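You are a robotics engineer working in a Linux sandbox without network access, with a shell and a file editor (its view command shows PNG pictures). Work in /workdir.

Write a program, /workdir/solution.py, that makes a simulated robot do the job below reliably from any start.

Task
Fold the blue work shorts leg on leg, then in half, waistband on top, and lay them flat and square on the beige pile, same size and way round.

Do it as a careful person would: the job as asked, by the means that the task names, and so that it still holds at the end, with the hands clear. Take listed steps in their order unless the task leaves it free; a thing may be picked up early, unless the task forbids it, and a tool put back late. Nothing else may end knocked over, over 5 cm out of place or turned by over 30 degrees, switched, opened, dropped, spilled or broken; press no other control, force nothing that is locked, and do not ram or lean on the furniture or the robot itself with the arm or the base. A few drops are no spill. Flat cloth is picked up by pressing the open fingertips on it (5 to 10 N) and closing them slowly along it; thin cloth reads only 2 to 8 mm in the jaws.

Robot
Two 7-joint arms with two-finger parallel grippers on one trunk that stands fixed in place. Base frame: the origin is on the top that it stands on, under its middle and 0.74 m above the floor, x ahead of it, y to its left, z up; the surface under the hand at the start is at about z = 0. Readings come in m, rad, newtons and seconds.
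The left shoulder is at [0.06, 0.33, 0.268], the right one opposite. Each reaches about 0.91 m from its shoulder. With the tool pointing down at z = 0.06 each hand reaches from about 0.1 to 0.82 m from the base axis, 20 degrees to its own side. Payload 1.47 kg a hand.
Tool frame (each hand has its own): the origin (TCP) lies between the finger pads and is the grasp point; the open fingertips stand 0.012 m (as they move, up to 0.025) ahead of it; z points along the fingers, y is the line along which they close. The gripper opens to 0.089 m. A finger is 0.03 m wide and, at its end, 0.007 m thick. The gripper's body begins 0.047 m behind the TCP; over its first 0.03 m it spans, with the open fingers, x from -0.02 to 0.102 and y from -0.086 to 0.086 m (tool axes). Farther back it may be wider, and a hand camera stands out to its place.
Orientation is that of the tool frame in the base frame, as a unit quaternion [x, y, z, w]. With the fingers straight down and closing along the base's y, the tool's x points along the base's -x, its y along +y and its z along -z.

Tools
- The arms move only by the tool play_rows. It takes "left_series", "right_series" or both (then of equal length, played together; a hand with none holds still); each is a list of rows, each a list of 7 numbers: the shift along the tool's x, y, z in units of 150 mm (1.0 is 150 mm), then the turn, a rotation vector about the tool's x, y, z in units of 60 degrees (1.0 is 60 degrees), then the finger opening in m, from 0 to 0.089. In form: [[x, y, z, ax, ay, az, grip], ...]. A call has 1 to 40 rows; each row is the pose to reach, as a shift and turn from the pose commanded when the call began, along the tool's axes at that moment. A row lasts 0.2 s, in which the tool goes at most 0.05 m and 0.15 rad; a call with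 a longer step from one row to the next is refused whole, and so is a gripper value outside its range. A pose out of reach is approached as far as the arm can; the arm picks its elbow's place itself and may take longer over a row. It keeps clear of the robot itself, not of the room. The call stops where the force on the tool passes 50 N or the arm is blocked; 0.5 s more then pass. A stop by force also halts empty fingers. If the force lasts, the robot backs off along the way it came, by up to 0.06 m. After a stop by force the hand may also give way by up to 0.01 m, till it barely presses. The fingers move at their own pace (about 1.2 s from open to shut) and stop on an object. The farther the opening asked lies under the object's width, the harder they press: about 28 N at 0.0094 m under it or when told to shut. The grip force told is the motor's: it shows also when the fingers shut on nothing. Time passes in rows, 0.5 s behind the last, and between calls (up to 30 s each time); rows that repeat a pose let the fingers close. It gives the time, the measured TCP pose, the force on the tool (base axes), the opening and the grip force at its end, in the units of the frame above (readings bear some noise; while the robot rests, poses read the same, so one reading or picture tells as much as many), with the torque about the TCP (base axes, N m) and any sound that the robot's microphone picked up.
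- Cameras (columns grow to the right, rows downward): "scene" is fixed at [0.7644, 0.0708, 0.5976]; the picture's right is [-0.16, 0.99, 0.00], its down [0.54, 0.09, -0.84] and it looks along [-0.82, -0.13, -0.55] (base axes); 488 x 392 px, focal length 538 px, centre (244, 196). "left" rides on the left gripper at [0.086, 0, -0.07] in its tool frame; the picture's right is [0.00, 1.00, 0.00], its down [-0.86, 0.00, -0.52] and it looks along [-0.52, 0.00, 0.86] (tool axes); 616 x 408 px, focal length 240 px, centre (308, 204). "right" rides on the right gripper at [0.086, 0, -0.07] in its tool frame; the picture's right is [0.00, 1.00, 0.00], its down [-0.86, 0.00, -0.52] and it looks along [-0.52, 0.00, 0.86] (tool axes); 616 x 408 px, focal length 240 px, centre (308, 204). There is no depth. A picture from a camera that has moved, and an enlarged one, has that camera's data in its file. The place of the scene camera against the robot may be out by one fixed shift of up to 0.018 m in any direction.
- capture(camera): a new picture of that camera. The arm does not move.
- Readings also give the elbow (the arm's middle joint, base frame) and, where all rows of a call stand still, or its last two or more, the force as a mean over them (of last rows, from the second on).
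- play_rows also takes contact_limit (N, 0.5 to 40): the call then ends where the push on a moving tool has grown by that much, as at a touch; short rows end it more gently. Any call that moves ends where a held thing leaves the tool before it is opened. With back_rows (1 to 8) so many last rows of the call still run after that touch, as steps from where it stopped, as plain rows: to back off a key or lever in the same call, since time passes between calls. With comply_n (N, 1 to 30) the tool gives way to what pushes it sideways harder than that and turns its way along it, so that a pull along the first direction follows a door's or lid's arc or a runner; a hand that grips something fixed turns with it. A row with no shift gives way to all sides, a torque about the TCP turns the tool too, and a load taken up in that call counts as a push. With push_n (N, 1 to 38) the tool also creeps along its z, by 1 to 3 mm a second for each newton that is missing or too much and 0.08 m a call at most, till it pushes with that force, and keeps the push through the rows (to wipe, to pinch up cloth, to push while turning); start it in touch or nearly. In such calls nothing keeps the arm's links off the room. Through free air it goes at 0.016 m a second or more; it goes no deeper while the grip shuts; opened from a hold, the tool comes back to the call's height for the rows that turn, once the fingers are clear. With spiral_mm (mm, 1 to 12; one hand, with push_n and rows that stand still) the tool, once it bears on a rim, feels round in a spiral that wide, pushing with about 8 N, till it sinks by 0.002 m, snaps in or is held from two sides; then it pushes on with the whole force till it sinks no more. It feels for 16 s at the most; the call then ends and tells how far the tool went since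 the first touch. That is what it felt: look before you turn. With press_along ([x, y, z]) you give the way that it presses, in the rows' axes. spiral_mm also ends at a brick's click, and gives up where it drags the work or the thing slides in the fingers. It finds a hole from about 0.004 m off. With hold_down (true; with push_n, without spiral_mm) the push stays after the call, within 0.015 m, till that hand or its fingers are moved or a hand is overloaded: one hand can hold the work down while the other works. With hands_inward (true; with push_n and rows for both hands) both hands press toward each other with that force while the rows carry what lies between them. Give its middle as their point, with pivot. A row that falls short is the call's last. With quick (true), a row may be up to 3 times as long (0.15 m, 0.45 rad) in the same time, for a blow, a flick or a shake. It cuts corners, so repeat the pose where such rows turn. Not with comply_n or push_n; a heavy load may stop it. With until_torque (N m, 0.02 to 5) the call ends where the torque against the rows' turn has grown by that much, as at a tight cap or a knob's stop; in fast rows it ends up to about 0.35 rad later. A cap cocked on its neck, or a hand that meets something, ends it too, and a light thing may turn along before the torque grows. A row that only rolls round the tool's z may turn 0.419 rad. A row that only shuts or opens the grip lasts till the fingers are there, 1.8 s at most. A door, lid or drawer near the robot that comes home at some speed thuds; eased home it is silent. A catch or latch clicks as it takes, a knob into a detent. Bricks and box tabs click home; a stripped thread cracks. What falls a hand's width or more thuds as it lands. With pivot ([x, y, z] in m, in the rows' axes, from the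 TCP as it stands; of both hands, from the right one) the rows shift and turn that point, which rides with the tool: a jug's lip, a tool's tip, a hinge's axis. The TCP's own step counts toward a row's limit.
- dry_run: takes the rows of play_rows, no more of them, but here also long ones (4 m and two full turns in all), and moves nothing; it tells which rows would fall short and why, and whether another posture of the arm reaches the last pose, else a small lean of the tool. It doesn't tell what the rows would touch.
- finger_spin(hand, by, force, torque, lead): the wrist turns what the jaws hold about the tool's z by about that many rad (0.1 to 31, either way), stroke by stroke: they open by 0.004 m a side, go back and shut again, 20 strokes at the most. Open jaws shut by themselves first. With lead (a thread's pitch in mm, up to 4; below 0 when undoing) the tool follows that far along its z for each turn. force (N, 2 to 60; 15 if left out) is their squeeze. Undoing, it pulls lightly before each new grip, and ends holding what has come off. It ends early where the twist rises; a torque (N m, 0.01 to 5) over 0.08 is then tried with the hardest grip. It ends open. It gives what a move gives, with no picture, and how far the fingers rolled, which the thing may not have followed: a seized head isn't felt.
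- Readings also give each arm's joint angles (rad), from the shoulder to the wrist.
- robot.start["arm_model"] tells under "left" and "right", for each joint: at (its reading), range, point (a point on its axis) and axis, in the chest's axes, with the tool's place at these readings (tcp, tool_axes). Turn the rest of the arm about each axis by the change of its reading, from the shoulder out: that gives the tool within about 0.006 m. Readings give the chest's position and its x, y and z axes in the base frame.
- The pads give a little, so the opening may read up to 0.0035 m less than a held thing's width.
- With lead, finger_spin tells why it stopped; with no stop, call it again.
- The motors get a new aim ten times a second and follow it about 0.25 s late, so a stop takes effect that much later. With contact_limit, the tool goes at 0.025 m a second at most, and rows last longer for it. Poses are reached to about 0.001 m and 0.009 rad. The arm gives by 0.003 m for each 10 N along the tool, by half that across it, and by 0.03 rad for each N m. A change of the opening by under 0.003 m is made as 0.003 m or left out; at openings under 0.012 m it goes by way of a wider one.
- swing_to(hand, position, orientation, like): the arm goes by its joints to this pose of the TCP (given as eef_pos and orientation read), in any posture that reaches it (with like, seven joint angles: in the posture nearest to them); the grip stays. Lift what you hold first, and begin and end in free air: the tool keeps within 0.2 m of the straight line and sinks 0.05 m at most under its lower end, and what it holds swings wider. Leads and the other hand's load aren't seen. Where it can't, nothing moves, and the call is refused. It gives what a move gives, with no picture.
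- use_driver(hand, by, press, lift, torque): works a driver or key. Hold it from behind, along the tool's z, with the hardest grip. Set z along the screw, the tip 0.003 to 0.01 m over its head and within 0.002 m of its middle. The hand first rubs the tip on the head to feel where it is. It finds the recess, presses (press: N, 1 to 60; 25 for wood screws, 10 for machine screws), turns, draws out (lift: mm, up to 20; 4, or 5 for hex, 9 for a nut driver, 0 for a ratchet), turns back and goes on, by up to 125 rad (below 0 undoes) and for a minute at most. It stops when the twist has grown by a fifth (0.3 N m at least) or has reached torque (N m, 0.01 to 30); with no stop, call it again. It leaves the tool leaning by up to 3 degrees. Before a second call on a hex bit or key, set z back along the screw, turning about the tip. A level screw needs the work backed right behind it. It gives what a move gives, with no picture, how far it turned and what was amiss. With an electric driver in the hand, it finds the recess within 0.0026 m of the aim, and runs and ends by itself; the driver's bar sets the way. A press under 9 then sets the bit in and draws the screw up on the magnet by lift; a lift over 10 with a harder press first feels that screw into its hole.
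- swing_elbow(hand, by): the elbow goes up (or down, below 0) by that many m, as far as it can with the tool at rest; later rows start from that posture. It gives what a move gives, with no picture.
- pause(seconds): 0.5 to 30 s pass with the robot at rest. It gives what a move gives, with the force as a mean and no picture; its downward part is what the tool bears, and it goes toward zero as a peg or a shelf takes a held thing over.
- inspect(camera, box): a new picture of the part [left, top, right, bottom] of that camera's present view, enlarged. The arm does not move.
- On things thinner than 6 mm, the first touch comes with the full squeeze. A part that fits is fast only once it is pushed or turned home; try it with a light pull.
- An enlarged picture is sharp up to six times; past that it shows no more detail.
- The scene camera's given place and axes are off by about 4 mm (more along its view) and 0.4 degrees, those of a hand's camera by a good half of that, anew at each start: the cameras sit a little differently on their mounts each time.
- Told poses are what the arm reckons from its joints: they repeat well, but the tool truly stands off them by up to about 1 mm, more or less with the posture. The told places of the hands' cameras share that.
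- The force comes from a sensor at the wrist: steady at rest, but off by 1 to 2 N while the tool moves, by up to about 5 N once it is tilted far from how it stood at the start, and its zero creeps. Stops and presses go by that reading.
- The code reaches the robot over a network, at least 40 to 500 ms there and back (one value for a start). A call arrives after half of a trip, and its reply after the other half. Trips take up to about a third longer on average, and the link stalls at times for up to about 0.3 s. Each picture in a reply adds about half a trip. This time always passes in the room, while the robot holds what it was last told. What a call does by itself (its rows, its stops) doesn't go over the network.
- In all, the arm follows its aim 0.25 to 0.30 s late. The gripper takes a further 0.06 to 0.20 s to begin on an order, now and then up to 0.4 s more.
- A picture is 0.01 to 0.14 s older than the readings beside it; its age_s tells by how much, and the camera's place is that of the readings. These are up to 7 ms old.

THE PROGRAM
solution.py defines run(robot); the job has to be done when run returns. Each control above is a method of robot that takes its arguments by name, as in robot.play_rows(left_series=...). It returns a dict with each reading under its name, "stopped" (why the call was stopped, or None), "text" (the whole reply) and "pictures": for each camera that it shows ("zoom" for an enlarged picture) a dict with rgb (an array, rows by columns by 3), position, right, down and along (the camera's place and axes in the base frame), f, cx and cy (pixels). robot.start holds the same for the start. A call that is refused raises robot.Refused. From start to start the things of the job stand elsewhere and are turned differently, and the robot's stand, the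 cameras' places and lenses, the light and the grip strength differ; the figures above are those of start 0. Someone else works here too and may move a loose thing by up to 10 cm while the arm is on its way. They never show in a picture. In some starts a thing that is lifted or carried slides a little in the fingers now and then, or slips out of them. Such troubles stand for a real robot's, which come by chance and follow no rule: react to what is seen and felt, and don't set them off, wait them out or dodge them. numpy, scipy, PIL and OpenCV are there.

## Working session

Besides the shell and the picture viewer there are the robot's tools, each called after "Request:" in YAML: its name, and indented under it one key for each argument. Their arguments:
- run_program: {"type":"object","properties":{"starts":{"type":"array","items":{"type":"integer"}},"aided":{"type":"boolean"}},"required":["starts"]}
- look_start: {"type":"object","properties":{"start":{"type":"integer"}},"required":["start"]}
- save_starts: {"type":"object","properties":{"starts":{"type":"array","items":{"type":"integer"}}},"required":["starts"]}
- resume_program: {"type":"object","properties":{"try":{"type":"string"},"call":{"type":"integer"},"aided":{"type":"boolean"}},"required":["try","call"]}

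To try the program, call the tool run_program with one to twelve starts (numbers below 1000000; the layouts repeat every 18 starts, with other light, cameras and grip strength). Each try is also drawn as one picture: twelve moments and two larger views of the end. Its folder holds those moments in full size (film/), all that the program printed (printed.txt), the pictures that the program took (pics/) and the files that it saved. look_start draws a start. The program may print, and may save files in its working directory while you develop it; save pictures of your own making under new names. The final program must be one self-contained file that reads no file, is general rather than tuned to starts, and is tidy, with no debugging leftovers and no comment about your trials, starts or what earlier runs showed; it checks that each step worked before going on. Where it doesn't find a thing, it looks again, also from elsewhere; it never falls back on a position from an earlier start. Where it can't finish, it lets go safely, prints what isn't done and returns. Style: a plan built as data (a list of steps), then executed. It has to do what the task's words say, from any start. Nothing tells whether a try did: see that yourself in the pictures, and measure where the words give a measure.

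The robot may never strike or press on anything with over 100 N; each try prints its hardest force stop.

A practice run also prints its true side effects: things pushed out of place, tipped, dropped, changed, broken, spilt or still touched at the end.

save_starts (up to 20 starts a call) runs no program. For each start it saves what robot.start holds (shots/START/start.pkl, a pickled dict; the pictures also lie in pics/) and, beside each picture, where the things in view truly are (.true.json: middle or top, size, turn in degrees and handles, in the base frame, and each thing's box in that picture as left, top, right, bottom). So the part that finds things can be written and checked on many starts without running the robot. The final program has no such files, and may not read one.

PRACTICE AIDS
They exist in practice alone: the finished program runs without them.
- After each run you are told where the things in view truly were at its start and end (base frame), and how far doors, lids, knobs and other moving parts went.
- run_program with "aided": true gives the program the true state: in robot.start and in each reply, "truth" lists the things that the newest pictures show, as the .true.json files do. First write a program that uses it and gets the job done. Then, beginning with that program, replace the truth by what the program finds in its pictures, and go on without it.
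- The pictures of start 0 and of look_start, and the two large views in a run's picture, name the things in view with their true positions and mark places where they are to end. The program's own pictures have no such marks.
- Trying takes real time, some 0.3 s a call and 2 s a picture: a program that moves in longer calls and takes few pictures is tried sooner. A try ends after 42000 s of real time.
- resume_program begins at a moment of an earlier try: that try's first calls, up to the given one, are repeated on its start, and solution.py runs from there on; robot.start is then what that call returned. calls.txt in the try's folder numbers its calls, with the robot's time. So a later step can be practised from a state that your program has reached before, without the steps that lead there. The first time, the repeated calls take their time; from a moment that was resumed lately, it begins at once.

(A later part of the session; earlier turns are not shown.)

View /workdir/dev/ends_025.png

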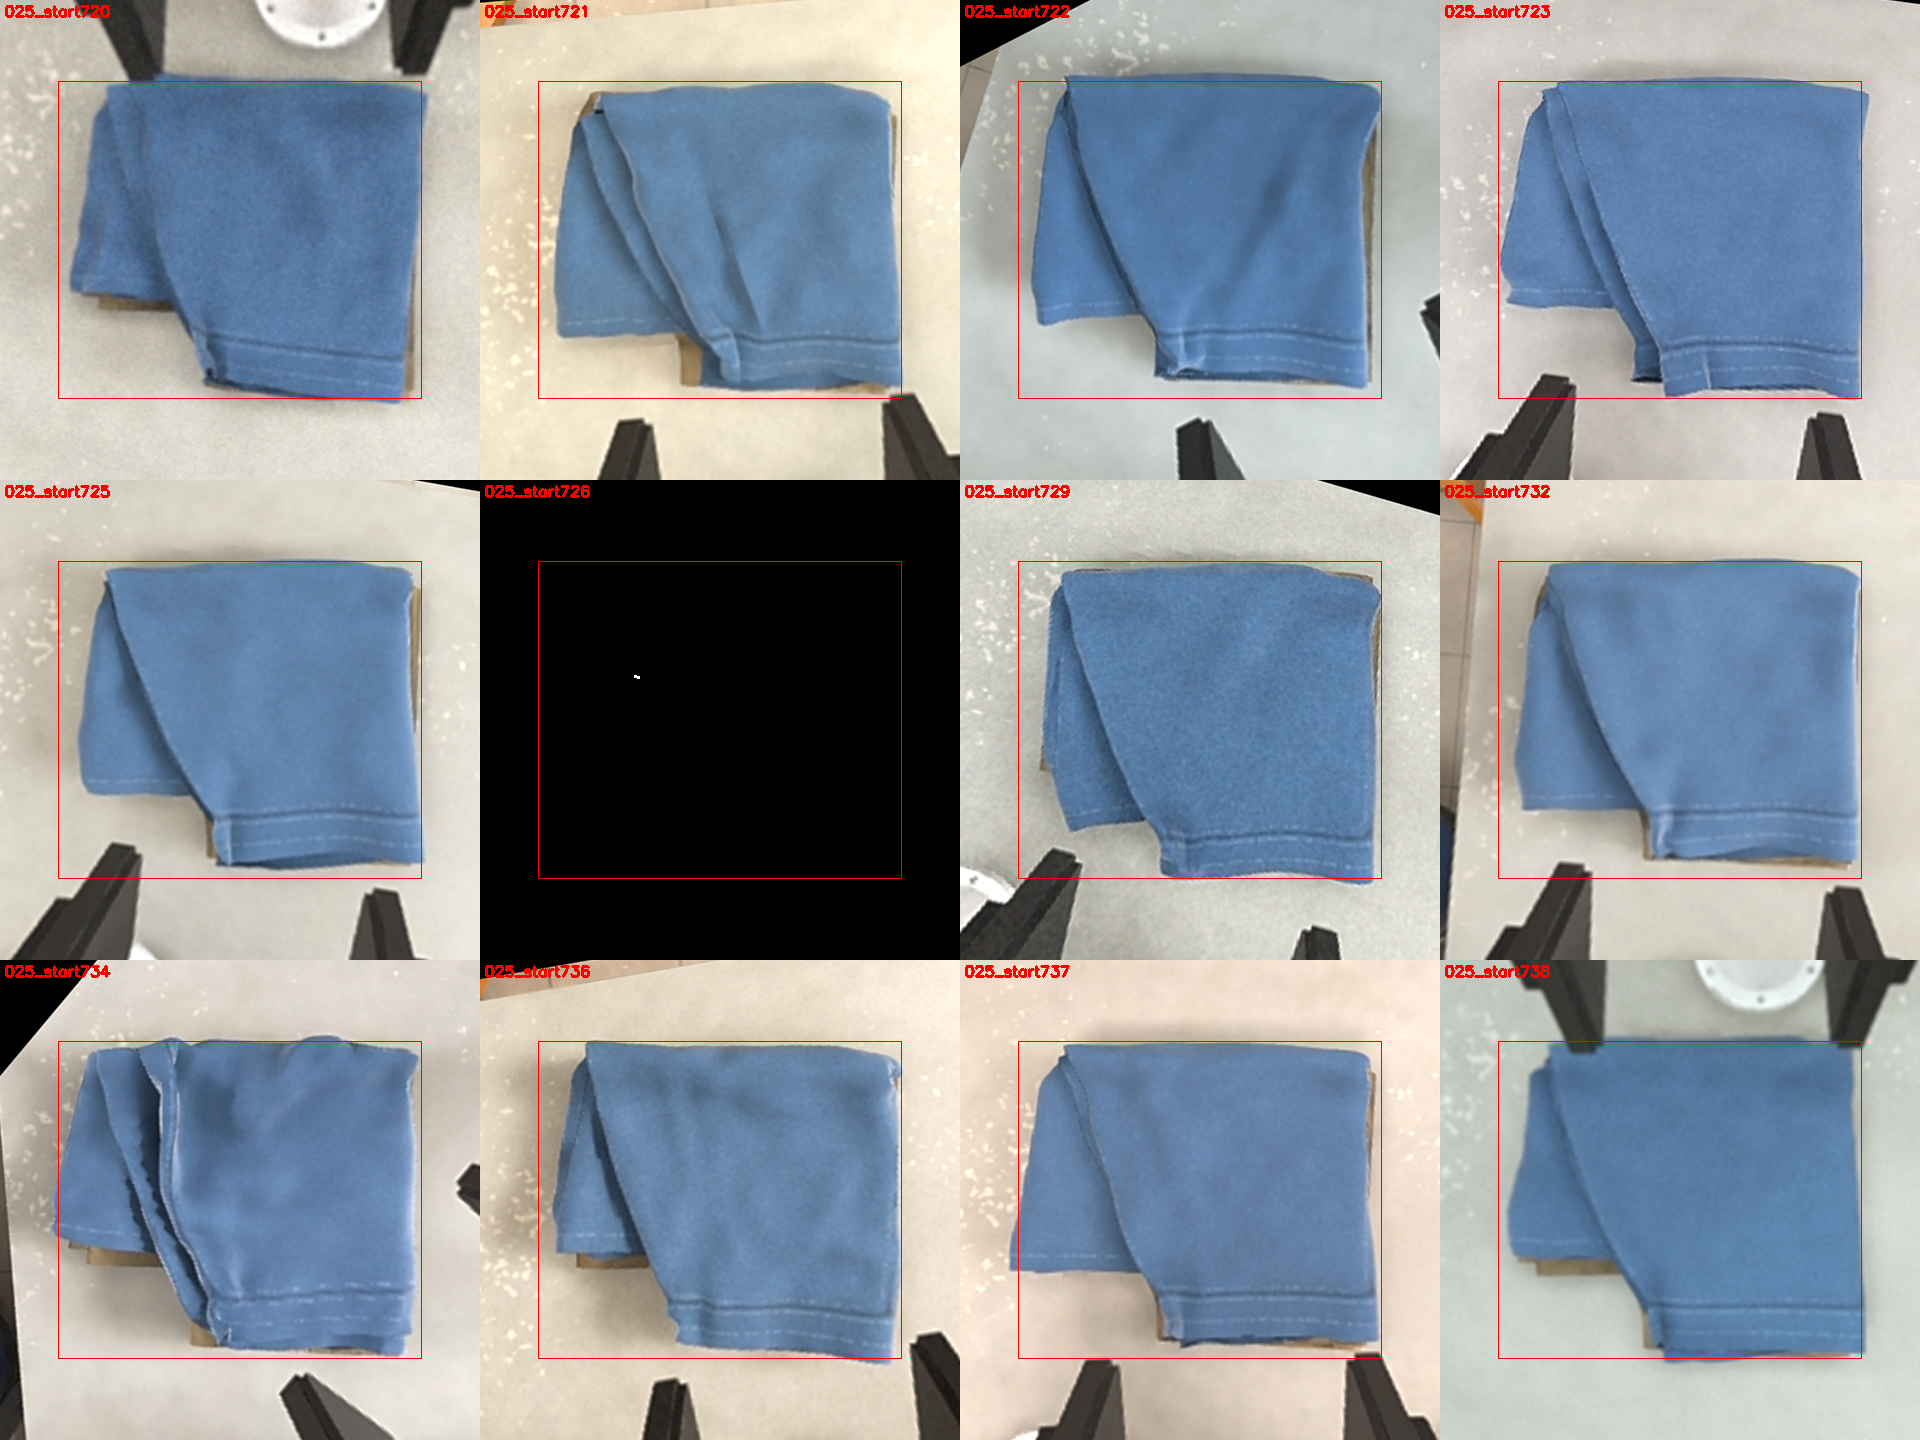

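View /workdir/runs/025_start726/film.png

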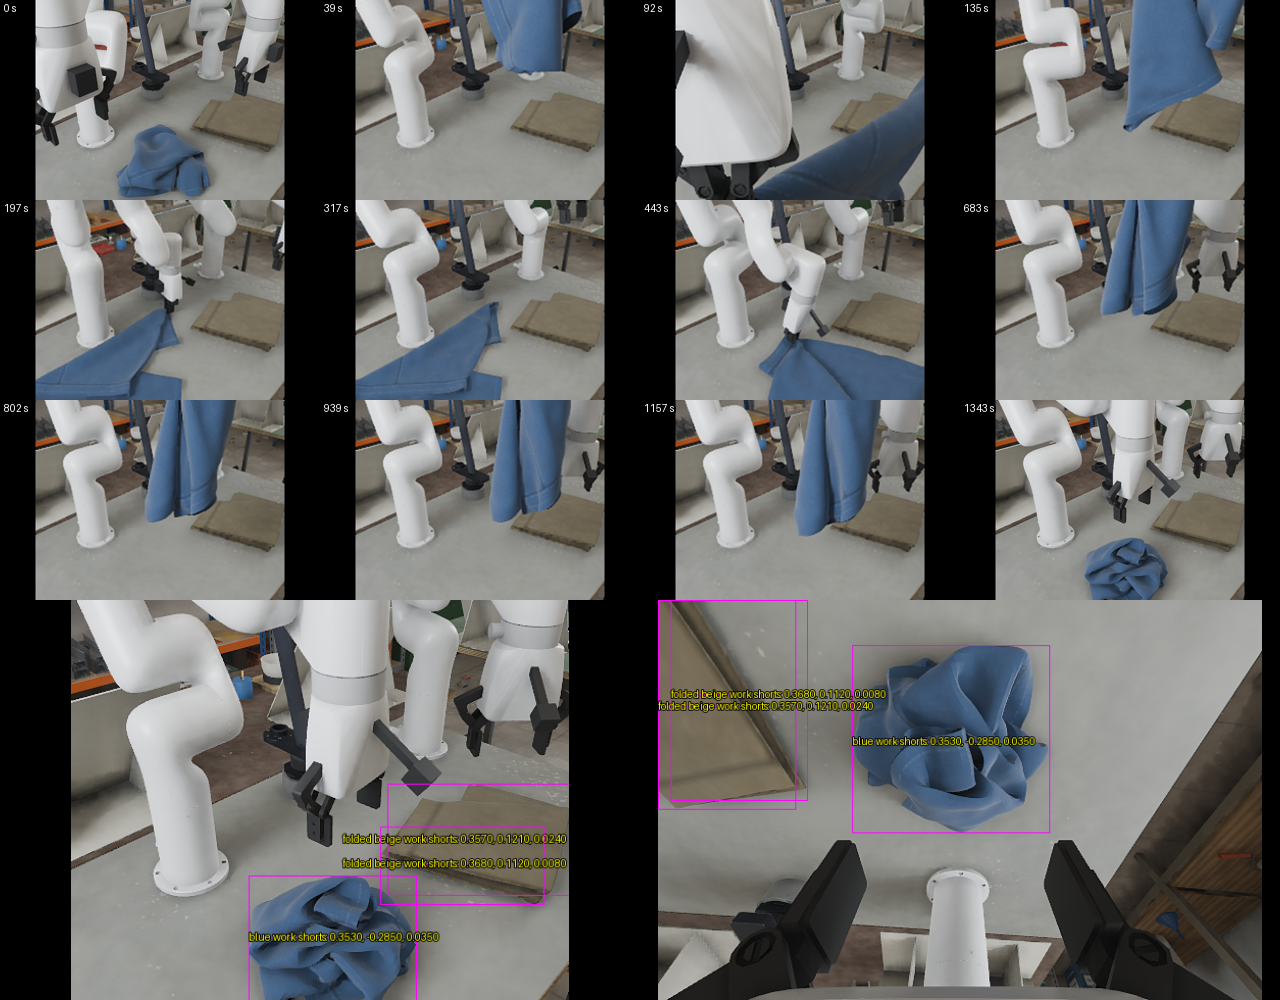

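```bash
cd /workdir; wc -l dev/core.py dev/see.py dev/job.py solution.py; cat dev/job.py | sed -n 1,420p
```

```text
   298 dev/core.py
   211 dev/see.py
   644 dev/job.py
  1133 solution.py
  2286 total
from see import *

TIPS = 0.025
LAYER = 0.0016
CAMERA = np.array([0.086, 0.0, -0.07])
HANG = 0.86
WAIST = SEAM[0, 1]
FLAT = np.r_[SEAM, [(LENGTH, 0.045), (CROTCH, 0.0), (LENGTH, -0.045)], SEAM[::-1] * [1, -1]]
MOST_TROUBLES, FUSSY_SECONDS, MOST_SECONDS = 24, 560, 1400


def handed(origin, angle):
    """A Frame whose second coordinate counts toward the left hand's side."""
    return Frame(origin, angle, 1.0 if math.cos(angle) > 0 else -1.0)


def inward(mask, tip):
    """The way from a corner into the cloth."""
    points = GRID[mask]
    near = points[np.linalg.norm(points - tip, axis=1) < 0.06]
    return unit((near if len(near) else points).mean(0) - tip)


class Job:
    def __init__(self, robot):
        self.rig = Rig(robot)
        self.arm = self.rig.arm
        self.held = set()
        self.pile = self.loose_corner = None
        self.picks = self.lays = self.folds = 0

    def note(self, *a):
        pass

    # ------------------------------------------------------------ looking
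    def view_pose(self, xy, height, pitch=0.28):
        """The pose that puts a hand's camera over a place, looking nearly straight down."""
        pose = np.r_[xy, height, pitch, 0.0, 0.0]
        pose[:3] -= matrix(pose) @ CAMERA
        return pose

    def pile_box(self):
        return Box(self.pile.at((FOLD / 2, 0.147)), self.pile.axis, (FOLD, 0.295))

    def pile_view(self):
        return self.view_pose(self.pile_box().middle + [0.06, -0.03 * SIDE[self.near]], 0.47, 0.22)

    def find_pile(self):
        rig = self.rig
        for hand in HANDS:
            rig.tuck(hand)
        for x, y, height in ((0.43, 0.16, 0.57), (0.35, 0.21, 0.6), (0.52, 0.2, 0.5)):
            order = sorted(HANDS, key=lambda h: SIDE[h] * rig.where(h)[1])
            rig.swing_both({h: self.view_pose([x, y * SIDE[h]], height, 0.3) for h in order})
            self.pictures = {h: rig.picture(h) for h in HANDS}
            self.tone = {h: table_tone(p) for h, p in self.pictures.items()}
            self.table = find_table(self.pictures, self.tone)
            fits = [fit_outline(pile_mask(p, self.tone[h], self.table), FOLDED, (1.0, -1.0)) for h, p in self.pictures.items()]
            pile, misfit = min(fits, key=lambda fit: fit[1])
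            if misfit < 0.012:
                return pile
        raise Trouble("the beige pile is not in view")

    def look_round(self):
        """Finds the table, the pile, the free part of the table and the shorts."""
        self.pile = self.find_pile()
        middle = self.pile_box().middle
        self.near = "left" if middle[1] > 0 else "right"
        self.free = OTHER[self.near]
        k = int(np.argmax(self.table.size))
        along = [self.table.axis, left_of(self.table.axis)][k]
        along = along * np.sign(along @ (middle - self.table.middle))
        limit = along @ self.table.middle + self.table.size[k] / 2 - 0.08
        for arm in self.arm.values():
            arm.overhang = along, limit
        self.rig.tucked = {h for h in HANDS if limit - along @ self.arm[h].shoulder[:2] < 0.2}
        points = GRID[::8, ::8].reshape(-1, 2)
        points = points[(points[:, 0] > 0.3) & (abs(points[:, 1]) < 0.31)]
        room = np.minimum(self.table.inside(points), -self.pile_box().inside(points))
        self.spot = points[room > room.max() - 0.02].mean(0) + [0.04, 0.0]
        self.mask = cloth_mask(self.pictures[self.free], self.tone[self.free], self.table, 0.03)
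        self.note("round", self.table.middle, self.table.size, self.pile.origin, self.pile.angle, self.pile.side, self.spot, along, limit, self.rig.tucked)
        self.rig.swing_both({self.near: self.pile_view()})

    def survey(self, about):
        """Lifts the empty hands and looks down on the shorts with one and on the pile with the other."""
        rig, near, free = self.rig, self.near, self.free
        above = [np.clip(about[0] + 0.02, 0.35, 0.5), np.clip(about[1], -0.3, 0.3)]
        goals = {near: self.pile_view(), free: self.view_pose(above, 0.68)}
        goals[free][1] -= SIDE[near] * max(0.3 - SIDE[near] * (goals[near][1] - goals[free][1]), 0)
        low = {h: p for h in HANDS if (p := rig.where(h))[2] < 0.13}
        if low:
            with suppress(Short):
                rig.move({h: [rig.shifted(h, [out * max(0.26 - p[0], 0), 0.0, up]) for out, up in ((0.4, 0.035), (1.0, 0.14 - p[2]))]
                          for h, p in low.items()}, 0.22)
        rig.swing_both(goals)
        self.pictures = {h: rig.picture(h) for h in (free, near)}
        self.beige = pile_mask(self.pictures[near], self.tone[near], self.table)
        pile, misfit = fit_outline(self.beige, FOLDED, (self.pile.side,))
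        if misfit < 0.006:
            self.pile = pile
        ground = np.interp(self.pile_box().inside(GRID), [-0.06, 0.0], [0.0, PILE_TOP])
        self.mask = cloth_mask(self.pictures[free], self.tone[free], self.table, ground + 0.008)
        self.note("survey", area(self.mask), self.pile.origin, self.pile.angle, misfit)

    def find_shorts(self):
        for shift in ((0.0, 0.0), (0.15, 0.2), (0.15, -0.2)):
            self.survey(self.spot + shift)
            if area(self.mask) > 0.01:
                return
        raise Trouble("the blue shorts are not in view")

    def find_hips(self):
        hips, misfit = fit_outline(self.mask, HIPS)
        self.note("hips", misfit, hips and (hips.origin, hips.angle))
        if misfit > 0.018 or abs(hips.axis[0]) < 0.4:
            raise Trouble("the waistband does not lie flat")
        return handed(hips.origin, hips.angle)

    def waist_corner(self, frame, side):
        """Where the waistband ends on that side of a Frame, in the Frame's coordinates."""
        local = frame.local(GRID[self.mask])
        local = local[np.linalg.norm(local - (0.0, side * WAIST), axis=1) < 0.055]
        if not len(local):
            raise Trouble("an end of the waistband is tucked in")
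        corner = local[np.argmax(local @ [-1.0, side])]
        self.note("corner", corner)
        return corner

    def edges(self, frame, along):
        """Between which second coordinates of a Frame the cloth lies at that distance from the waist."""
        local = frame.local(GRID[self.mask])
        across = local[abs(local[:, 0] - along) < 0.012, 1]
        if len(across) < 100:
            raise Trouble("the legs are not where they were laid")
        return np.percentile(across, [0.5, 99.5])

    def fussy(self):
        """Whether there is still time to do a step again for a small flaw."""
        return self.rig.reading["t"] < FUSSY_SECONDS

    def check_smooth(self, hand, mask, frame, height, limit):
        self.note("rough", roughness(self.pictures[hand], mask, frame.at(fill(THIGH, 0.004)), height), limit)
        if self.fussy() and roughness(self.pictures[hand], mask, frame.at(fill(THIGH, 0.004)), height) > limit:
            raise Trouble("the cloth lies in ridges")

    # ------------------------------------------------------------ grasping
    def reach(self, hand, point):
        return np.linalg.norm(np.asarray(point)[..., :2] - self.arm[hand].shoulder[:2], axis=-1)

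    def span(self):
        return np.linalg.norm(self.rig.where("left")[:3] - self.rig.where("right")[:3])

    def closing(self, hand, point, way):
        """The point, and the easier of the two yaws at which the fingers close along that way there."""
        bearing = self.arm[hand].bearing(point)
        return point, bearing + wrap(2 * (heading(way) + math.pi / 2 - bearing)) / 2

    def floor(self, point):
        return PILE_TOP if self.pile_box().inside(point) > -0.03 else 0.0

    def pinch(self, spots, width=0.05, above=0.007, force=7, layers=1):
        """Presses open fingertips on the cloth and closes them along it, again if they catch too few layers.

        spots: hand -> (point, yaw)."""
        rig, ways = self.rig, {}
        for hand, (point, yaw) in spots.items():
            rig.grip[hand] = width
            ways[hand] = [self.arm[hand].pose([*point, z + self.floor(point)], yaw, True) for z in (0.1, TIPS + above)]
        rig.move({h: w[:1] for h, w in ways.items()}, 0.45)
        for attempt in range(3):
            rig.move({h: w[1:] for h, w in ways.items()}, 0.15)
            widths = [width] * 3 + list(np.linspace(width, 0.014, round(width / 0.012))) + [0.0]
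            rig.play({h: [rig.where(h)] * len(widths) for h in ways}, {h: widths for h in ways}, push_n=force + attempt)
            self.note("pinch", {h: (rig.read(h, "eef_pos"), rig.read(h, "wrist_force"), 1000 * rig.read(h, "width")) for h in spots})
            self.held |= set(ways)
            least = LAYER * layers if layers > 1 and attempt < 2 else 0.001
            ways = {h: w for h, w in ways.items() if not least < rig.read(h, "width") < 0.03}
            if not ways:
                return
            width = min(width + 0.01, OPEN)
            self.release(ways, width)
        self.release(spots)
        raise Trouble("the pinch did not catch the cloth")

    def check_hold(self):
        if any(self.rig.read(h, "width") < 0.001 for h in self.held):
            raise Trouble("the cloth slipped out")

    def release(self, hands, width=0.05, stroke=None):
        """Opens the fingers; a level stroke then flattens what stood up between them."""
        self.held -= set(hands)
        self.rig.set_grips({h: width for h in hands})
        if stroke is not None:
            self.rig.move({h: [self.rig.shifted(h, [*stroke, 0.0])] for h in hands}, 0.1)

    def put_down(self):
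        """Lowers what is held onto the free part of the table and lets it go."""
        if len(self.held) == 1:
            self.rig.make_room(*self.held, self.spot)
        if self.held:
            apart = 0.15 * (len(self.held) - 1)
            self.rig.move({h: [self.arm[h].pose([*self.spot + (0.0, apart * SIDE[h]), 0.15])] for h in self.held}, 0.2)
        self.release(HANDS, OPEN)

    # ------------------------------------------------------------ unfolding in the air
    def hang_pose(self, hand):
        shoulder = self.arm[hand].shoulder[:2]
        out = self.spot - shoulder
        return self.arm[hand].pose([*(shoulder + unit(out) * np.clip(np.linalg.norm(out), 0.36, 0.6)), HANG])

    def side_pose(self, hand, point, lean=1.35):
        """Fingers nearly level and pointing at the other arm's side, with the camera under them."""
        return np.r_[point[:2], max(point[2], 0.17), 0.0, -SIDE[hand] * lean, SIDE[hand] * math.pi / 2]

    def pick_up(self):
        """Lifts the shorts by a corner known to be loose, or else by a broad outlying lobe, another one each time."""
        if area(self.mask) < 0.01:
            self.find_shorts()
        depth = depth_map(self.mask)
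        if self.loose_corner is not None:
            points = GRID[depth > min(0.012, 0.6 * depth.max())]
            score = -np.linalg.norm(points - self.loose_corner, axis=1)
        else:
            points = GRID[depth > min(0.02 if self.picks else 0.036, 0.6 * depth.max())]
            out = points - GRID[self.mask].mean(0)
            score = np.linalg.norm(out, axis=1) + 0.3 * min(self.picks, 1) * out @ toward(2.4 * self.picks)
        self.loose_corner, self.picks = None, self.picks + 1
        score -= 5 * np.maximum(0.04 - self.table.inside(points), 0)
        score -= 5 * np.max([np.maximum(r + 0.07 - np.linalg.norm(points - c, axis=1), 0) for c, r in POSTS], axis=0)
        score -= 5 * np.maximum(0.165 - np.linalg.norm(points - MAST, axis=1), 0)
        scores = {h: score - 5 * np.maximum(abs(self.reach(h, points) - 0.44) - 0.26, 0) - 0.15 * (h == self.near)
                  - 5 * np.maximum(0.3 - self.reach(OTHER[h], points), 0) for h in HANDS}
        hand = max(HANDS, key=lambda h: scores[h].max())
        point = points[scores[hand].argmax()]
        self.rig.make_room(hand, point)
        self.rig.swing_both({hand: self.arm[hand].pose([*point, 0.2])})
        self.pinch({hand: (point, self.arm[hand].bearing(point))}, 0.05, 0.015)
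        self.hoist(hand)

    def hoist(self, hand):
        up, top = self.rig.where(hand), self.hang_pose(hand)
        up[[0, 2]] = np.maximum(up[[0, 2]], (0.26, 0.22))
        self.rig.make_room(hand, top)
        self.rig.move({hand: [up, self.arm[hand].pose([*top[:2], max(0.5, up[2])]), top]}, 0.3, ease=True)
        self.check_hold()

    def find_tip(self, hand):
        """The lowest point of the hanging cloth, carved out of side views of the free hand's camera."""
        rig, top = self.rig, self.rig.where(OTHER[hand])
        axis = top[:2] + 0.02 * top[3:5]
        voxels = np.stack(np.meshgrid(*(np.arange(c - 0.16, c + 0.16, 0.005) for c in axis),
                                      np.arange(top[2] - 0.76, top[2] - 0.25, 0.005), indexing="ij"), -1).astype(np.float32)
        seen, empty = np.zeros(voxels.shape[:3], int), np.zeros(voxels.shape[:3], bool)

        def carve():
            picture = rig.picture(hand)
            state = np.pad(silhouette(picture, self.tone[hand]), 1)
            pixels = np.rint(project(picture, voxels)).astype(int) + 1
            state = state[np.clip(pixels[..., 1], 0, len(state) - 1), np.clip(pixels[..., 0], 0, state.shape[1] - 1)]
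            seen[state > 0] += 1
            empty[state < 0] = True

        def lowest():
            solid = largest((seen >= 2) & ~empty)
            if solid.sum() < 100:
                return None
            bottom = np.flatnonzero(solid.any((0, 1)))[0]
            labels = ndi.label(solid[..., bottom:bottom + 6])[0]
            tip = labels == np.bincount(labels[..., 0][labels[..., 0] > 0]).argmax()
            return np.r_[voxels[..., bottom:bottom + 6, :][tip].mean(0)[:2], voxels[0, 0, bottom, 2]]

        rig.grip[hand] = OPEN
        for shift in (0.19, -0.06):
            rig.move({hand: [self.side_pose(hand, [axis[0] + shift, axis[1] + 0.25 * SIDE[hand], 0.33], 1.25)]}, 0.4)
            carve()
        tip = lowest()
        self.note("tip1", tip)
        if tip is None:
            return None
        tip[:2] = np.clip(tip[:2], axis - 0.1, axis + 0.1)
        rig.move({hand: [self.side_pose(hand, [tip[0], axis[1] + 0.25 * SIDE[hand], tip[2] + 0.03]),
                         self.side_pose(hand, tip + [0.0, 0.14 * SIDE[hand], 0.02])]}, 0.3)
        carve()
        return lowest()

    def take_lowest(self, hand):
        """Brings the jaws up round the lowest point of the hanging cloth and shuts them. Tells whether they hold."""
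        rig, side = self.rig, SIDE[hand]
        tip = self.find_tip(hand)
        self.note("tip2", tip)
        if tip is None:
            return False
        way = ((0.08, -0.025), (-0.008, -0.025), (-0.008, 0.014))
        rig.move({hand: [self.side_pose(hand, tip + [0.0, y * side, z]) for y, z in way]}, 0.15)
        rig.set_grips({hand: 0.0})
        self.note("took", 1000 * rig.read(hand, "width"))
        if rig.read(hand, "width") > 0.001:
            self.held.add(hand)
            return True
        rig.grip[hand] = OPEN
        rig.move({hand: [self.side_pose(hand, tip + [0.0, 0.22 * side, 0.03])]}, 0.3)
        return False

    def hand_over(self, hand):
        """The hands change places round a wheel, which keeps the cloth from winding on the fingers or whipping:
        the one with the lowest corner goes up, and the other comes down and lets go."""
        other, low, top = OTHER[hand], self.rig.where(hand), self.hang_pose(hand)
        radius = min(self.span() / 2 - 0.035, 0.24)
        first, last = (low[:3] + self.rig.where(other)[:3]) / 2, top[:3] - [0.0, 0.0, radius]
        rising, sinking = [], []
        for share in (0.25, 0.5, 0.75):
            out, down = math.sin(math.pi * share), math.cos(math.pi * share)
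            hub = first + share * (last - first) + [0.08 * out, 0.0, 0.0]
            spoke = radius * np.array([0.35 * out, 0.93 * out * SIDE[hand], -down])
            rising.append(np.r_[hub + spoke, low[3:] + share * (top[3:] - low[3:])])
            sinking.append(self.arm[other].pose(hub - spoke))
        end = self.side_pose(other, last - [-0.03, 0.15 * SIDE[hand], radius - 0.02], 0.9)
        sinking[-1][3:] = (sinking[-2][3:] + end[3:]) / 2
        self.rig.move({hand: [*rising, top], other: [*sinking, end]}, 0.27, ease=True)
        self.check_hold()
        self.release([other], OPEN)

    def hang_by_hems(self):
        """Takes the lowest corner again and again until the hands hold the two corners that are farthest apart."""
        if not self.held:
            self.pick_up()
        misses = 0
        for _ in range(7):
            self.check_hold()
            holder, = self.held
            self.taker = OTHER[holder]
            if self.take_lowest(self.taker):
                self.note("span", self.span())
                if self.span() > 0.605:
                    return
                self.hand_over(self.taker)
            elif misses < 2:
                top = self.rig.where(holder)
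                top[5] = self.arm[holder].bearing(top) + (1.1, -1.1)[misses]
                self.rig.move({holder: [top]}, 0.15, ease=True)
                misses += 1
            else:
                break
        self.put_down()
        raise Trouble("the hem corners were not found")

    # ------------------------------------------------------------ laying out
    def place(self, about, half, body, spots):
        """Where to lay cloth held 2 * half wide so that it trails roughly along the heading about: on the table, off
        the pile and the robot, and with some spots in reach. A spot is a place on the cloth, the hands that will go
        there, and how much it matters that it is on the table and that it is clear of the pile."""
        best, pile = (-np.inf, None), self.pile_box()
        origins = GRID[::6, ::6].reshape(-1, 2)
        origins = origins[(origins[:, 0] > 0.1) & (origins[:, 0] < 0.66) & (abs(origins[:, 1]) < 0.4)]
        track = [((along, SIDE[h] * half), [h], 0, 0) for h in HANDS for along in (0.0, 0.15)]
        for turn in np.radians(np.arange(-50, 51, 5)):
            turned = handed(np.zeros(2), about + turn)
            cloth = origins[:, None] + turned.at(body)
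            posts = np.min([np.linalg.norm(cloth - c, axis=-1) - r for c, r in POSTS], axis=0)
            score = (0.7 * (self.table.inside(cloth) > 0) - 3.0 * (pile.inside(cloth) > -0.01) - 8.0 * (posts < 0.02)).mean(1)
            for local, hands, weight, clear in spots + track:
                point = origins + turned.at(local)
                on_pile = pile.inside(point)
                score -= weight * np.maximum(0.05 - self.table.inside(point), 0)
                score -= clear * np.maximum(0.06 - abs(on_pile), 0.04 * (on_pile > 0))
                for hand in hands:
                    out = self.reach(hand, point)
                    nearest = np.interp(SIDE[hand] * point[:, 1], [-0.12, 0.05], [0.21, 0.12])
                    farthest, easiest = (0.68, 0.28) if weight else (0.76, 0.22)
                    faults = [0.18 - out, out - farthest, nearest - point[:, 0], 0.12 * (easiest - out)]
                    score -= 10 * np.maximum(faults, 0).sum(0)
            for hand in HANDS:
                score -= 2 * np.maximum(self.reach(hand, origins + turned.at((0.38, SIDE[hand] * half))) - 0.7, 0)
            score -= 0.2 * abs(turn)
            if score.max() > best[0]:
                best = (score.max(), handed(origins[score.argmax()], about + turn))
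        self.note("place", best[0], best[1].origin, best[1].angle)
        return best[1]

    def pair(self, frame, along, half, height):
        """Poses for both hands on a level line across a handed Frame, each turned to that line as in self.turns.
        Near the other arm's shoulder a hand leans about its fingertips, so that its wrist stays clear of that arm."""
        poses = {}
        for hand in HANDS:
            point = frame.at((along, SIDE[hand] * half))
            to_other = self.arm[OTHER[hand]].shoulder[:2] - point
            lean = unit(to_other) * np.clip(4 * (0.25 - np.linalg.norm(to_other)), 0, 0.3)
            poses[hand] = self.arm[hand].pose([*point - TIPS * lean, height], heading(frame.across) + self.turns[hand])
            poses[hand][3:5] += lean
        return poses

    def keep_turns(self):
        line = heading(self.rig.where("left")[:2] - self.rig.where("right")[:2])
        self.turns = {h: self.rig.where(h)[5] - line for h in HANDS}

    def move_pairs(self, pairs, speed):
        self.rig.move({h: [p[h] for p in pairs] for h in HANDS}, speed, ease=True)
        self.check_hold()

    def tension(self, frame):
        return (self.rig.read("right", "wrist_force") - self.rig.read("left", "wrist_force"))[:2] @ frame.across / 2

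    def stretch(self, frame, along, half, height, most):
        """Parts the hands until the cloth between them is taut; gives half their distance."""
        while half < most and self.tension(frame) < 2.5:
            half += 0.01 if self.tension(frame) < 0.9 else 0.005
            self.rig.move({h: [p] for h, p in self.pair(frame, along, half, height).items()}, 0.1)
            self.check_hold()
            self.note("stretch", half, self.tension(frame))
        return half - 0.002 * max(self.tension(frame) - 2.5, 0)

    def lay(self, frame, half, depth):
        """Draws the cloth that hangs depth deep between the hands onto the table, so that it trails along frame."""

        def in_reach(along):
            points = {h: frame.at((along, SIDE[h] * half)) for h in HANDS}
            return all(0.12 < self.reach(h, p) < 0.74 and p[0] > 0.135 for h, p in points.items())

        start = next(filter(in_reach, np.arange(depth + 0.08, 0.25, -0.01)), 0.25)
```

```bash
cd /workdir; cat dev/core.py
```

```text
import math
from contextlib import suppress

import cv2
import numpy as np
from scipy import ndimage as ndi
from scipy.optimize import least_squares
from scipy.spatial.transform import Rotation as Rot

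HANDS = ("left", "right")
OTHER = {"left": "right", "right": "left"}
SIDE = {"left": 1.0, "right": -1.0}
OPEN = 0.089
DOWN = np.diag([-1.0, 1.0, -1.0])
MAST = np.array([-0.02, 0.0])
HEADROOM = 0.6


class Trouble(Exception):
    """A step did not work out."""


class Short(Trouble):
    """A hand could not go all the way, though it met nothing."""


def unit(v):
    v = np.asarray(v, float)
    return v / max(np.linalg.norm(v), 1e-9)


def wrap(angle):
    return (angle + math.pi) % (2 * math.pi) - math.pi


def heading(v):
    return math.atan2(v[1], v[0])


def toward(angle):
    return np.array([math.cos(angle), math.sin(angle)])


def left_of(v):
    return np.array([-v[1], v[0]])


def matrix(pose):
    """Tool axes of a pose [x, y, z, lean_x, lean_y, yaw].

    The fingers point down, leant by |lean| toward (lean_x, lean_y); yaw is the heading of the camera's side."""
    swing = Rot.from_rotvec([pose[4], -pose[3], 0.0])
    return (swing * Rot.from_rotvec([0.0, 0.0, pose[5] + math.pi])).as_matrix() @ DOWN


def as_pose(position, axes, near_yaw):
    z = axes[:, 2]
    lean = unit(z[:2]) * math.acos(np.clip(-z[2], -1, 1))
    x = Rot.from_rotvec([-lean[1], lean[0], 0.0]).apply(axes[:, 0])
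    return np.r_[position, lean, near_yaw + wrap(heading(x) - near_yaw)]


class Arm:
    """One arm's kinematics, from the model that the robot gives at the start."""

    def __init__(self, start, hand):
        model, chest = start["arm_model"][hand], np.array(start["chest position"])
        self.at, self.range = np.array(model["at"]), np.array(model["range"])
        self.points = np.array(model["point"]) + chest
        self.axes = np.array([unit(a) for a in model["axis"]])
        self.tcp = np.array(model["tcp"]) + chest
        self.tool = Rot.from_matrix(np.array(model["tool_axes"]).T).as_matrix()
        self.shoulder = self.points[0]
        self.overhang = None

    def forward(self, q):
        turns = Rot.from_rotvec(self.axes * (q - self.at)[:, None]).as_matrix()
        R, t, points, axes = np.eye(3), np.zeros(3), [], []
        for turn, point, axis in zip(turns, self.points, self.axes):
            points.append(R @ point + t)
            axes.append(R @ axis)
            t = R @ (point - turn @ point) + t
            R = R @ turn
        return R @ self.tcp + t, R @ self.tool, np.array(points), np.array(axes)

    def swivel(self, q):
        """Angle of the elbow round the line from shoulder to wrist: 0 on top, positive to the arm's left."""
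        points = self.forward(q)[2]
        line = unit(points[4] - points[0])
        left = unit(np.r_[left_of(line), 0.0])
        elbow = points[3] - points[0]
        return math.atan2(elbow @ left, elbow @ np.cross(line, left))

    def solve(self, q, pose, swivel=None, rounds=40):
        """Joint angles for a pose, going from q by the least joint motion; also what is left of the error."""
        axes_wanted = matrix(pose)
        for _ in range(rounds):
            tcp, tool, points, axes = self.forward(q)
            error = np.r_[pose[:3] - tcp, 0.3 * Rot.from_matrix(axes_wanted @ tool.T).as_rotvec()]
            J = np.r_[np.cross(axes, tcp - points).T, 0.3 * axes.T]
            if swivel is not None:
                now = self.swivel(q)
                J = np.r_[J, [[0.1 * (self.swivel(q + 1e-3 * e) - now) / 1e-3 for e in np.eye(7)]]]
                error = np.r_[error, 0.1 * (swivel - now)]
            if np.linalg.norm(error) < 5e-4:
                break
            step = J.T @ np.linalg.solve(J @ J.T + 1e-4 * np.eye(len(J)), error)
            q = np.clip(q + step * min(1.0, 0.3 / abs(step).max()), *self.range.T)
        return q, np.linalg.norm(error)

    def links(self, q):
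        """Points along the arm from the shoulder to the TCP, and in the housings beside the elbow and the wrist."""
        tcp, _, p, axes = self.forward(q)
        crook = p[4] + 0.26 * axes[4] * np.sign(axes[4] @ (p[3] - p[4]))
        chain = np.array([p[0], p[2], p[3], crook, p[4], p[6], tcp])
        housings = np.array([p[k] + out * axes[k] for k in (3, 5) for out in (-0.04, 0.04)])
        return np.concatenate([np.linspace(a, b, 7) for a, b in zip(chain, chain[1:])]), housings

    def bearing(self, point):
        return heading(np.asarray(point)[:2] - self.shoulder[:2])

    def room(self, points):
        """How far points are from the space over the table's end in which furniture may hang."""
        if self.overhang is None:
            return np.full(len(points), np.inf)
        normal, limit = self.overhang
        return np.hypot(np.maximum(limit - points[:, :2] @ normal, 0), np.maximum(HEADROOM - points[:, 2], 0))

    def pose(self, point, yaw=None, level=False):
        """Fingers down at a point, leant toward or away from the shoulder only as far as reach and headroom need.
        With level, they lean about the line along which they close, so that both tips meet the table."""
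        bearing = self.bearing(point)
        yaw = bearing if yaw is None else bearing + wrap(yaw - bearing)
        slant = wrap(2 * (yaw - bearing)) / 2
        leans, up = np.radians(np.arange(-40, 110, 0.5))[:, None], np.array([0.0, 0.0, 1.0])
        out, way = (np.r_[toward(bearing + turn), 0.0] for turn in (0.0, slant if level and abs(slant) < 1.0 else 0.0))
        back = point + 0.247 * (up * np.cos(leans) - way * np.sin(leans))
        wrist = np.linalg.norm(back - 0.076 * (out * np.cos(leans) + up * np.sin(leans)) - self.shoulder, axis=1)
        miss = np.maximum(np.maximum(0.185 - wrist, wrist - 0.61), 0) + 0.03 * np.maximum(0.105 - self.room(back), 0)
        return np.r_[point, leans[np.argmin(1000 * miss + abs(leans[:, 0])), 0] * way[:2], yaw]


class Rig:
    """Both arms: paths as lists of poses, grips and pictures."""

    def __init__(self, robot):
        self.robot, self.reading = robot, robot.start
        self.arm = {h: Arm(robot.start, h) for h in HANDS}
        self.grip = {h: OPEN for h in HANDS}
        self.tucked = set()
        self.yaw = {h: self.arm[h].bearing(self.read(h, "eef_pos")) for h in HANDS}

    def read(self, hand, key):
        return np.array(self.reading[f"{hand}_{key}"], float)

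    def where(self, hand):
        axes = Rot.from_quat(self.read(hand, "orientation")).as_matrix()
        return as_pose(self.read(hand, "eef_pos"), axes, self.yaw[hand])

    def shifted(self, hand, shift):
        here = self.where(hand)
        return self.arm[hand].pose(here[:3] + shift, here[5])

    def take(self, reading):
        self.reading = reading
        if reading["stopped"]:
            raise Trouble(reading["stopped"])

    def picture(self, camera):
        return self.robot.capture(camera=camera)["pictures"][camera]

    def play(self, poses, grips=None, **options):
        """Plays one pose a row for each hand named, with the given openings or else with the grips as they are."""
        while True:
            count = min(39, *map(len, poses.values()))
            for hand in poses if grips is None else ():
                count = self.set_elbow(hand, poses[hand][:count])
            series = {}
            for hand, path in poses.items():
                base, widths = self.where(hand), grips[hand] if grips else [self.grip[hand]] * count
                axes = matrix(base)
                series[hand + "_series"] = [
                    [*axes.T @ (p[:3] - base[:3]) / 0.15, *Rot.from_matrix(axes.T @ matrix(p)).as_rotvec() / math.radians(60), width]
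                    for p, width in zip(path, widths)]
                self.yaw[hand], self.grip[hand] = path[count - 1][5], widths[-1]
            self.take(self.robot.play_rows(**{name: np.array(rows).tolist() for name, rows in series.items()}, **options))
            if grips is None and any(np.linalg.norm((self.where(h) - p[count - 1])[:3]) > 0.045 for h, p in poses.items()):
                raise Short("a hand fell short of its place")
            if count == len(path):
                return
            poses = {h: [(self.where(h) + rest[count]) / 2, *rest[count:]] for h, rest in poses.items()}

    def strain(self, hand, q, path):
        """For each pose of a path followed from q: by how much the arm misses the pose, or comes too near the mast,
        what overhangs the table's end, or a posture in which its elbow may flip over."""
        arm, strains = self.arm[hand], []
        for before, pose in zip([path[0], *path], path):
            q, error = arm.solve(arm.solve(q, (before + pose) / 2, rounds=4)[0], pose, rounds=6)
            (links, housings), swivel = arm.links(q), arm.swivel(q)
            faults = [error - 0.003, 0.095 - np.linalg.norm(links[:, :2] - MAST, axis=1).min(), 0.05 * (abs(swivel) - 1.3),
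                      0.02 * (abs(q[2]) - (2.2 if hand in self.tucked else 1.5))]
            if hand in self.tucked:
                room = arm.room(np.r_[links, housings]).min()
                faults += [3 * (0.08 - room), 0.1 * (SIDE[hand] * swivel + 0.3), 0.15 * (q[1] + 0.45)]
            strains.append(np.maximum(faults, 0).sum())
        return np.array(strains)

    def set_elbow(self, hand, path):
        """Raises or lowers the elbow if the path needs it; gives the number of rows for which that will do."""
        arm, q, here = self.arm[hand], self.read(hand, "joint angles"), self.where(hand)
        strains, postures = [self.strain(hand, q, [here, *path])], [q]
        if strains[0].max() < 0.008:
            return len(path)
        for swivel in np.sign(arm.swivel(q)) * np.array([0.5, 0.3, 0.7, 0.15, 0.03, 0.9, 1.1]):
            postures.append(arm.solve(q, here, swivel)[0])
            strains.append(self.strain(hand, postures[-1], [here, *path]))
        strains = np.array(strains)
        least = np.minimum(np.minimum.accumulate(strains, axis=1), strains[:, 0].min())
        excess = np.c_[strains - least, np.ones(len(strains))] > 0.02
        rows = excess.argmax(1) - 1
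        best = np.argmax(rows - strains.sum(1) + 0.05 * (np.arange(len(rows)) == 0))
        rise = arm.forward(postures[best])[2][3, 2] - arm.forward(q)[2][3, 2]
        if abs(rise) > 0.004:
            self.take(self.robot.swing_elbow(hand=hand, by=float(rise)))
        return max(rows[best], min(2, len(path)))

    def move(self, ways, speed=0.2, ease=False, **options):
        """Goes through the given poses (as many for each hand) at up to speed m/s."""
        knots = {h: np.array([self.where(h), *way]) for h, way in ways.items()}
        steps = [np.diff(k, axis=0) for k in knots.values()]
        length = np.max([np.maximum(np.linalg.norm(s[:, :3], axis=1), np.linalg.norm(s[:, 3:], axis=1) / 3.1)
                         for s in steps], axis=0)
        rows = np.maximum(length / (0.2 * speed), 1e-3)
        marks = np.r_[0, np.cumsum(rows if ease else np.ceil(rows))]
        if ease:
            count = math.ceil(marks[-1]) + 2
            pace = np.minimum(np.minimum(np.arange(1, count + 1), np.arange(count, 0, -1)), 3.0)
            ticks = np.cumsum(pace) / pace.sum() * marks[-1]
        else:
            ticks = np.arange(1, marks[-1] + 1)
        if speed > 0.22:
            options["quick"] = True
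        self.play({h: np.array([np.interp(ticks, marks, column) for column in k.T]).T for h, k in knots.items()}, **options)

    def set_grips(self, widths):
        self.play({h: [self.where(h)] for h in widths}, {h: [w] for h, w in widths.items()})

    def swing(self, hand, pose, like=None):
        """Goes to a pose by the joints, into the posture given or else with the elbow up or tucked."""
        arm = self.arm[hand]
        if like is None:
            upright, swivel = arm.pose(pose[:3]), -0.7 * SIDE[hand] * (hand in self.tucked)
            like = arm.solve(np.array([-SIDE[hand] * arm.bearing(pose), -0.2, 0.0, 2.1, 0.0, 1.2, 0.0]), upright, 0.0)[0]
            for share in (0.33, 0.67, 1.0):
                like = arm.solve(like, upright + share * (pose - upright), share * swivel)[0]
        reading = self.robot.swing_to(hand=hand, position=pose[:3].tolist(), like=like.tolist(),
                                      orientation=Rot.from_matrix(matrix(pose)).as_quat().tolist())
        self.yaw[hand] = pose[5]
        self.take(reading)

    def make_room(self, hand, point):
        """Takes the other hand aside if it is near a point that this one has to reach."""
        other = OTHER[hand]
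        pose = self.where(other)
        if SIDE[other] * (pose[1] - point[1]) < 0.24:
            y = np.clip(point[1] + 0.3 * SIDE[other], -0.55, 0.55)
            self.swing_both({other: self.arm[other].pose([0.42, y, 0.2])})

    def tuck(self, hand):
        """Keeps the elbow inward from now on. An elbow that has to pass over the top for that does it with the arm
        pointing inward, where it stands out least."""
        arm, here = self.arm[hand], self.where(hand)
        if hand not in self.tucked and self.read(hand, "joint angles")[1] > -0.2:
            pose = arm.pose([*arm.shoulder[:2] + 0.52 * toward(-1.1 * SIDE[hand]), 0.3], here[5] - 0.5 * SIDE[hand])
            self.make_room(hand, pose)
            self.move({hand: [pose]}, 0.4)
            q = self.read(hand, "joint angles")
            with suppress(self.robot.Refused):
                self.swing(hand, pose, arm.solve(np.r_[-1.3, -0.45, 2.0, q[3:]], pose, -0.45 * SIDE[hand])[0])
        self.tucked.add(hand)

    def duck(self):
        """Lowers the elbow of an arm that was blocked, which takes it off what it met."""
        for hand in HANDS:
            if f"({hand} hand): the arm was blocked" in (self.reading.get("stopped") or ""):
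                with suppress(self.robot.Refused):
                    self.reading = self.robot.swing_elbow(hand=hand, by=-0.05)

    def swing_both(self, goals):
        """Swings the hands to their poses one after the other, and goes straight where no such way is found."""
        waiting = {h: p for h, p in goals.items() if np.linalg.norm(p - self.where(h)) > 0.03}
        for hand in 2 * list(waiting):
            if hand in waiting:
                with suppress(self.robot.Refused):
                    self.swing(hand, waiting[hand])
                    del waiting[hand]
        if waiting:
            self.move({h: [p] for h, p in waiting.items()}, 0.3)
```

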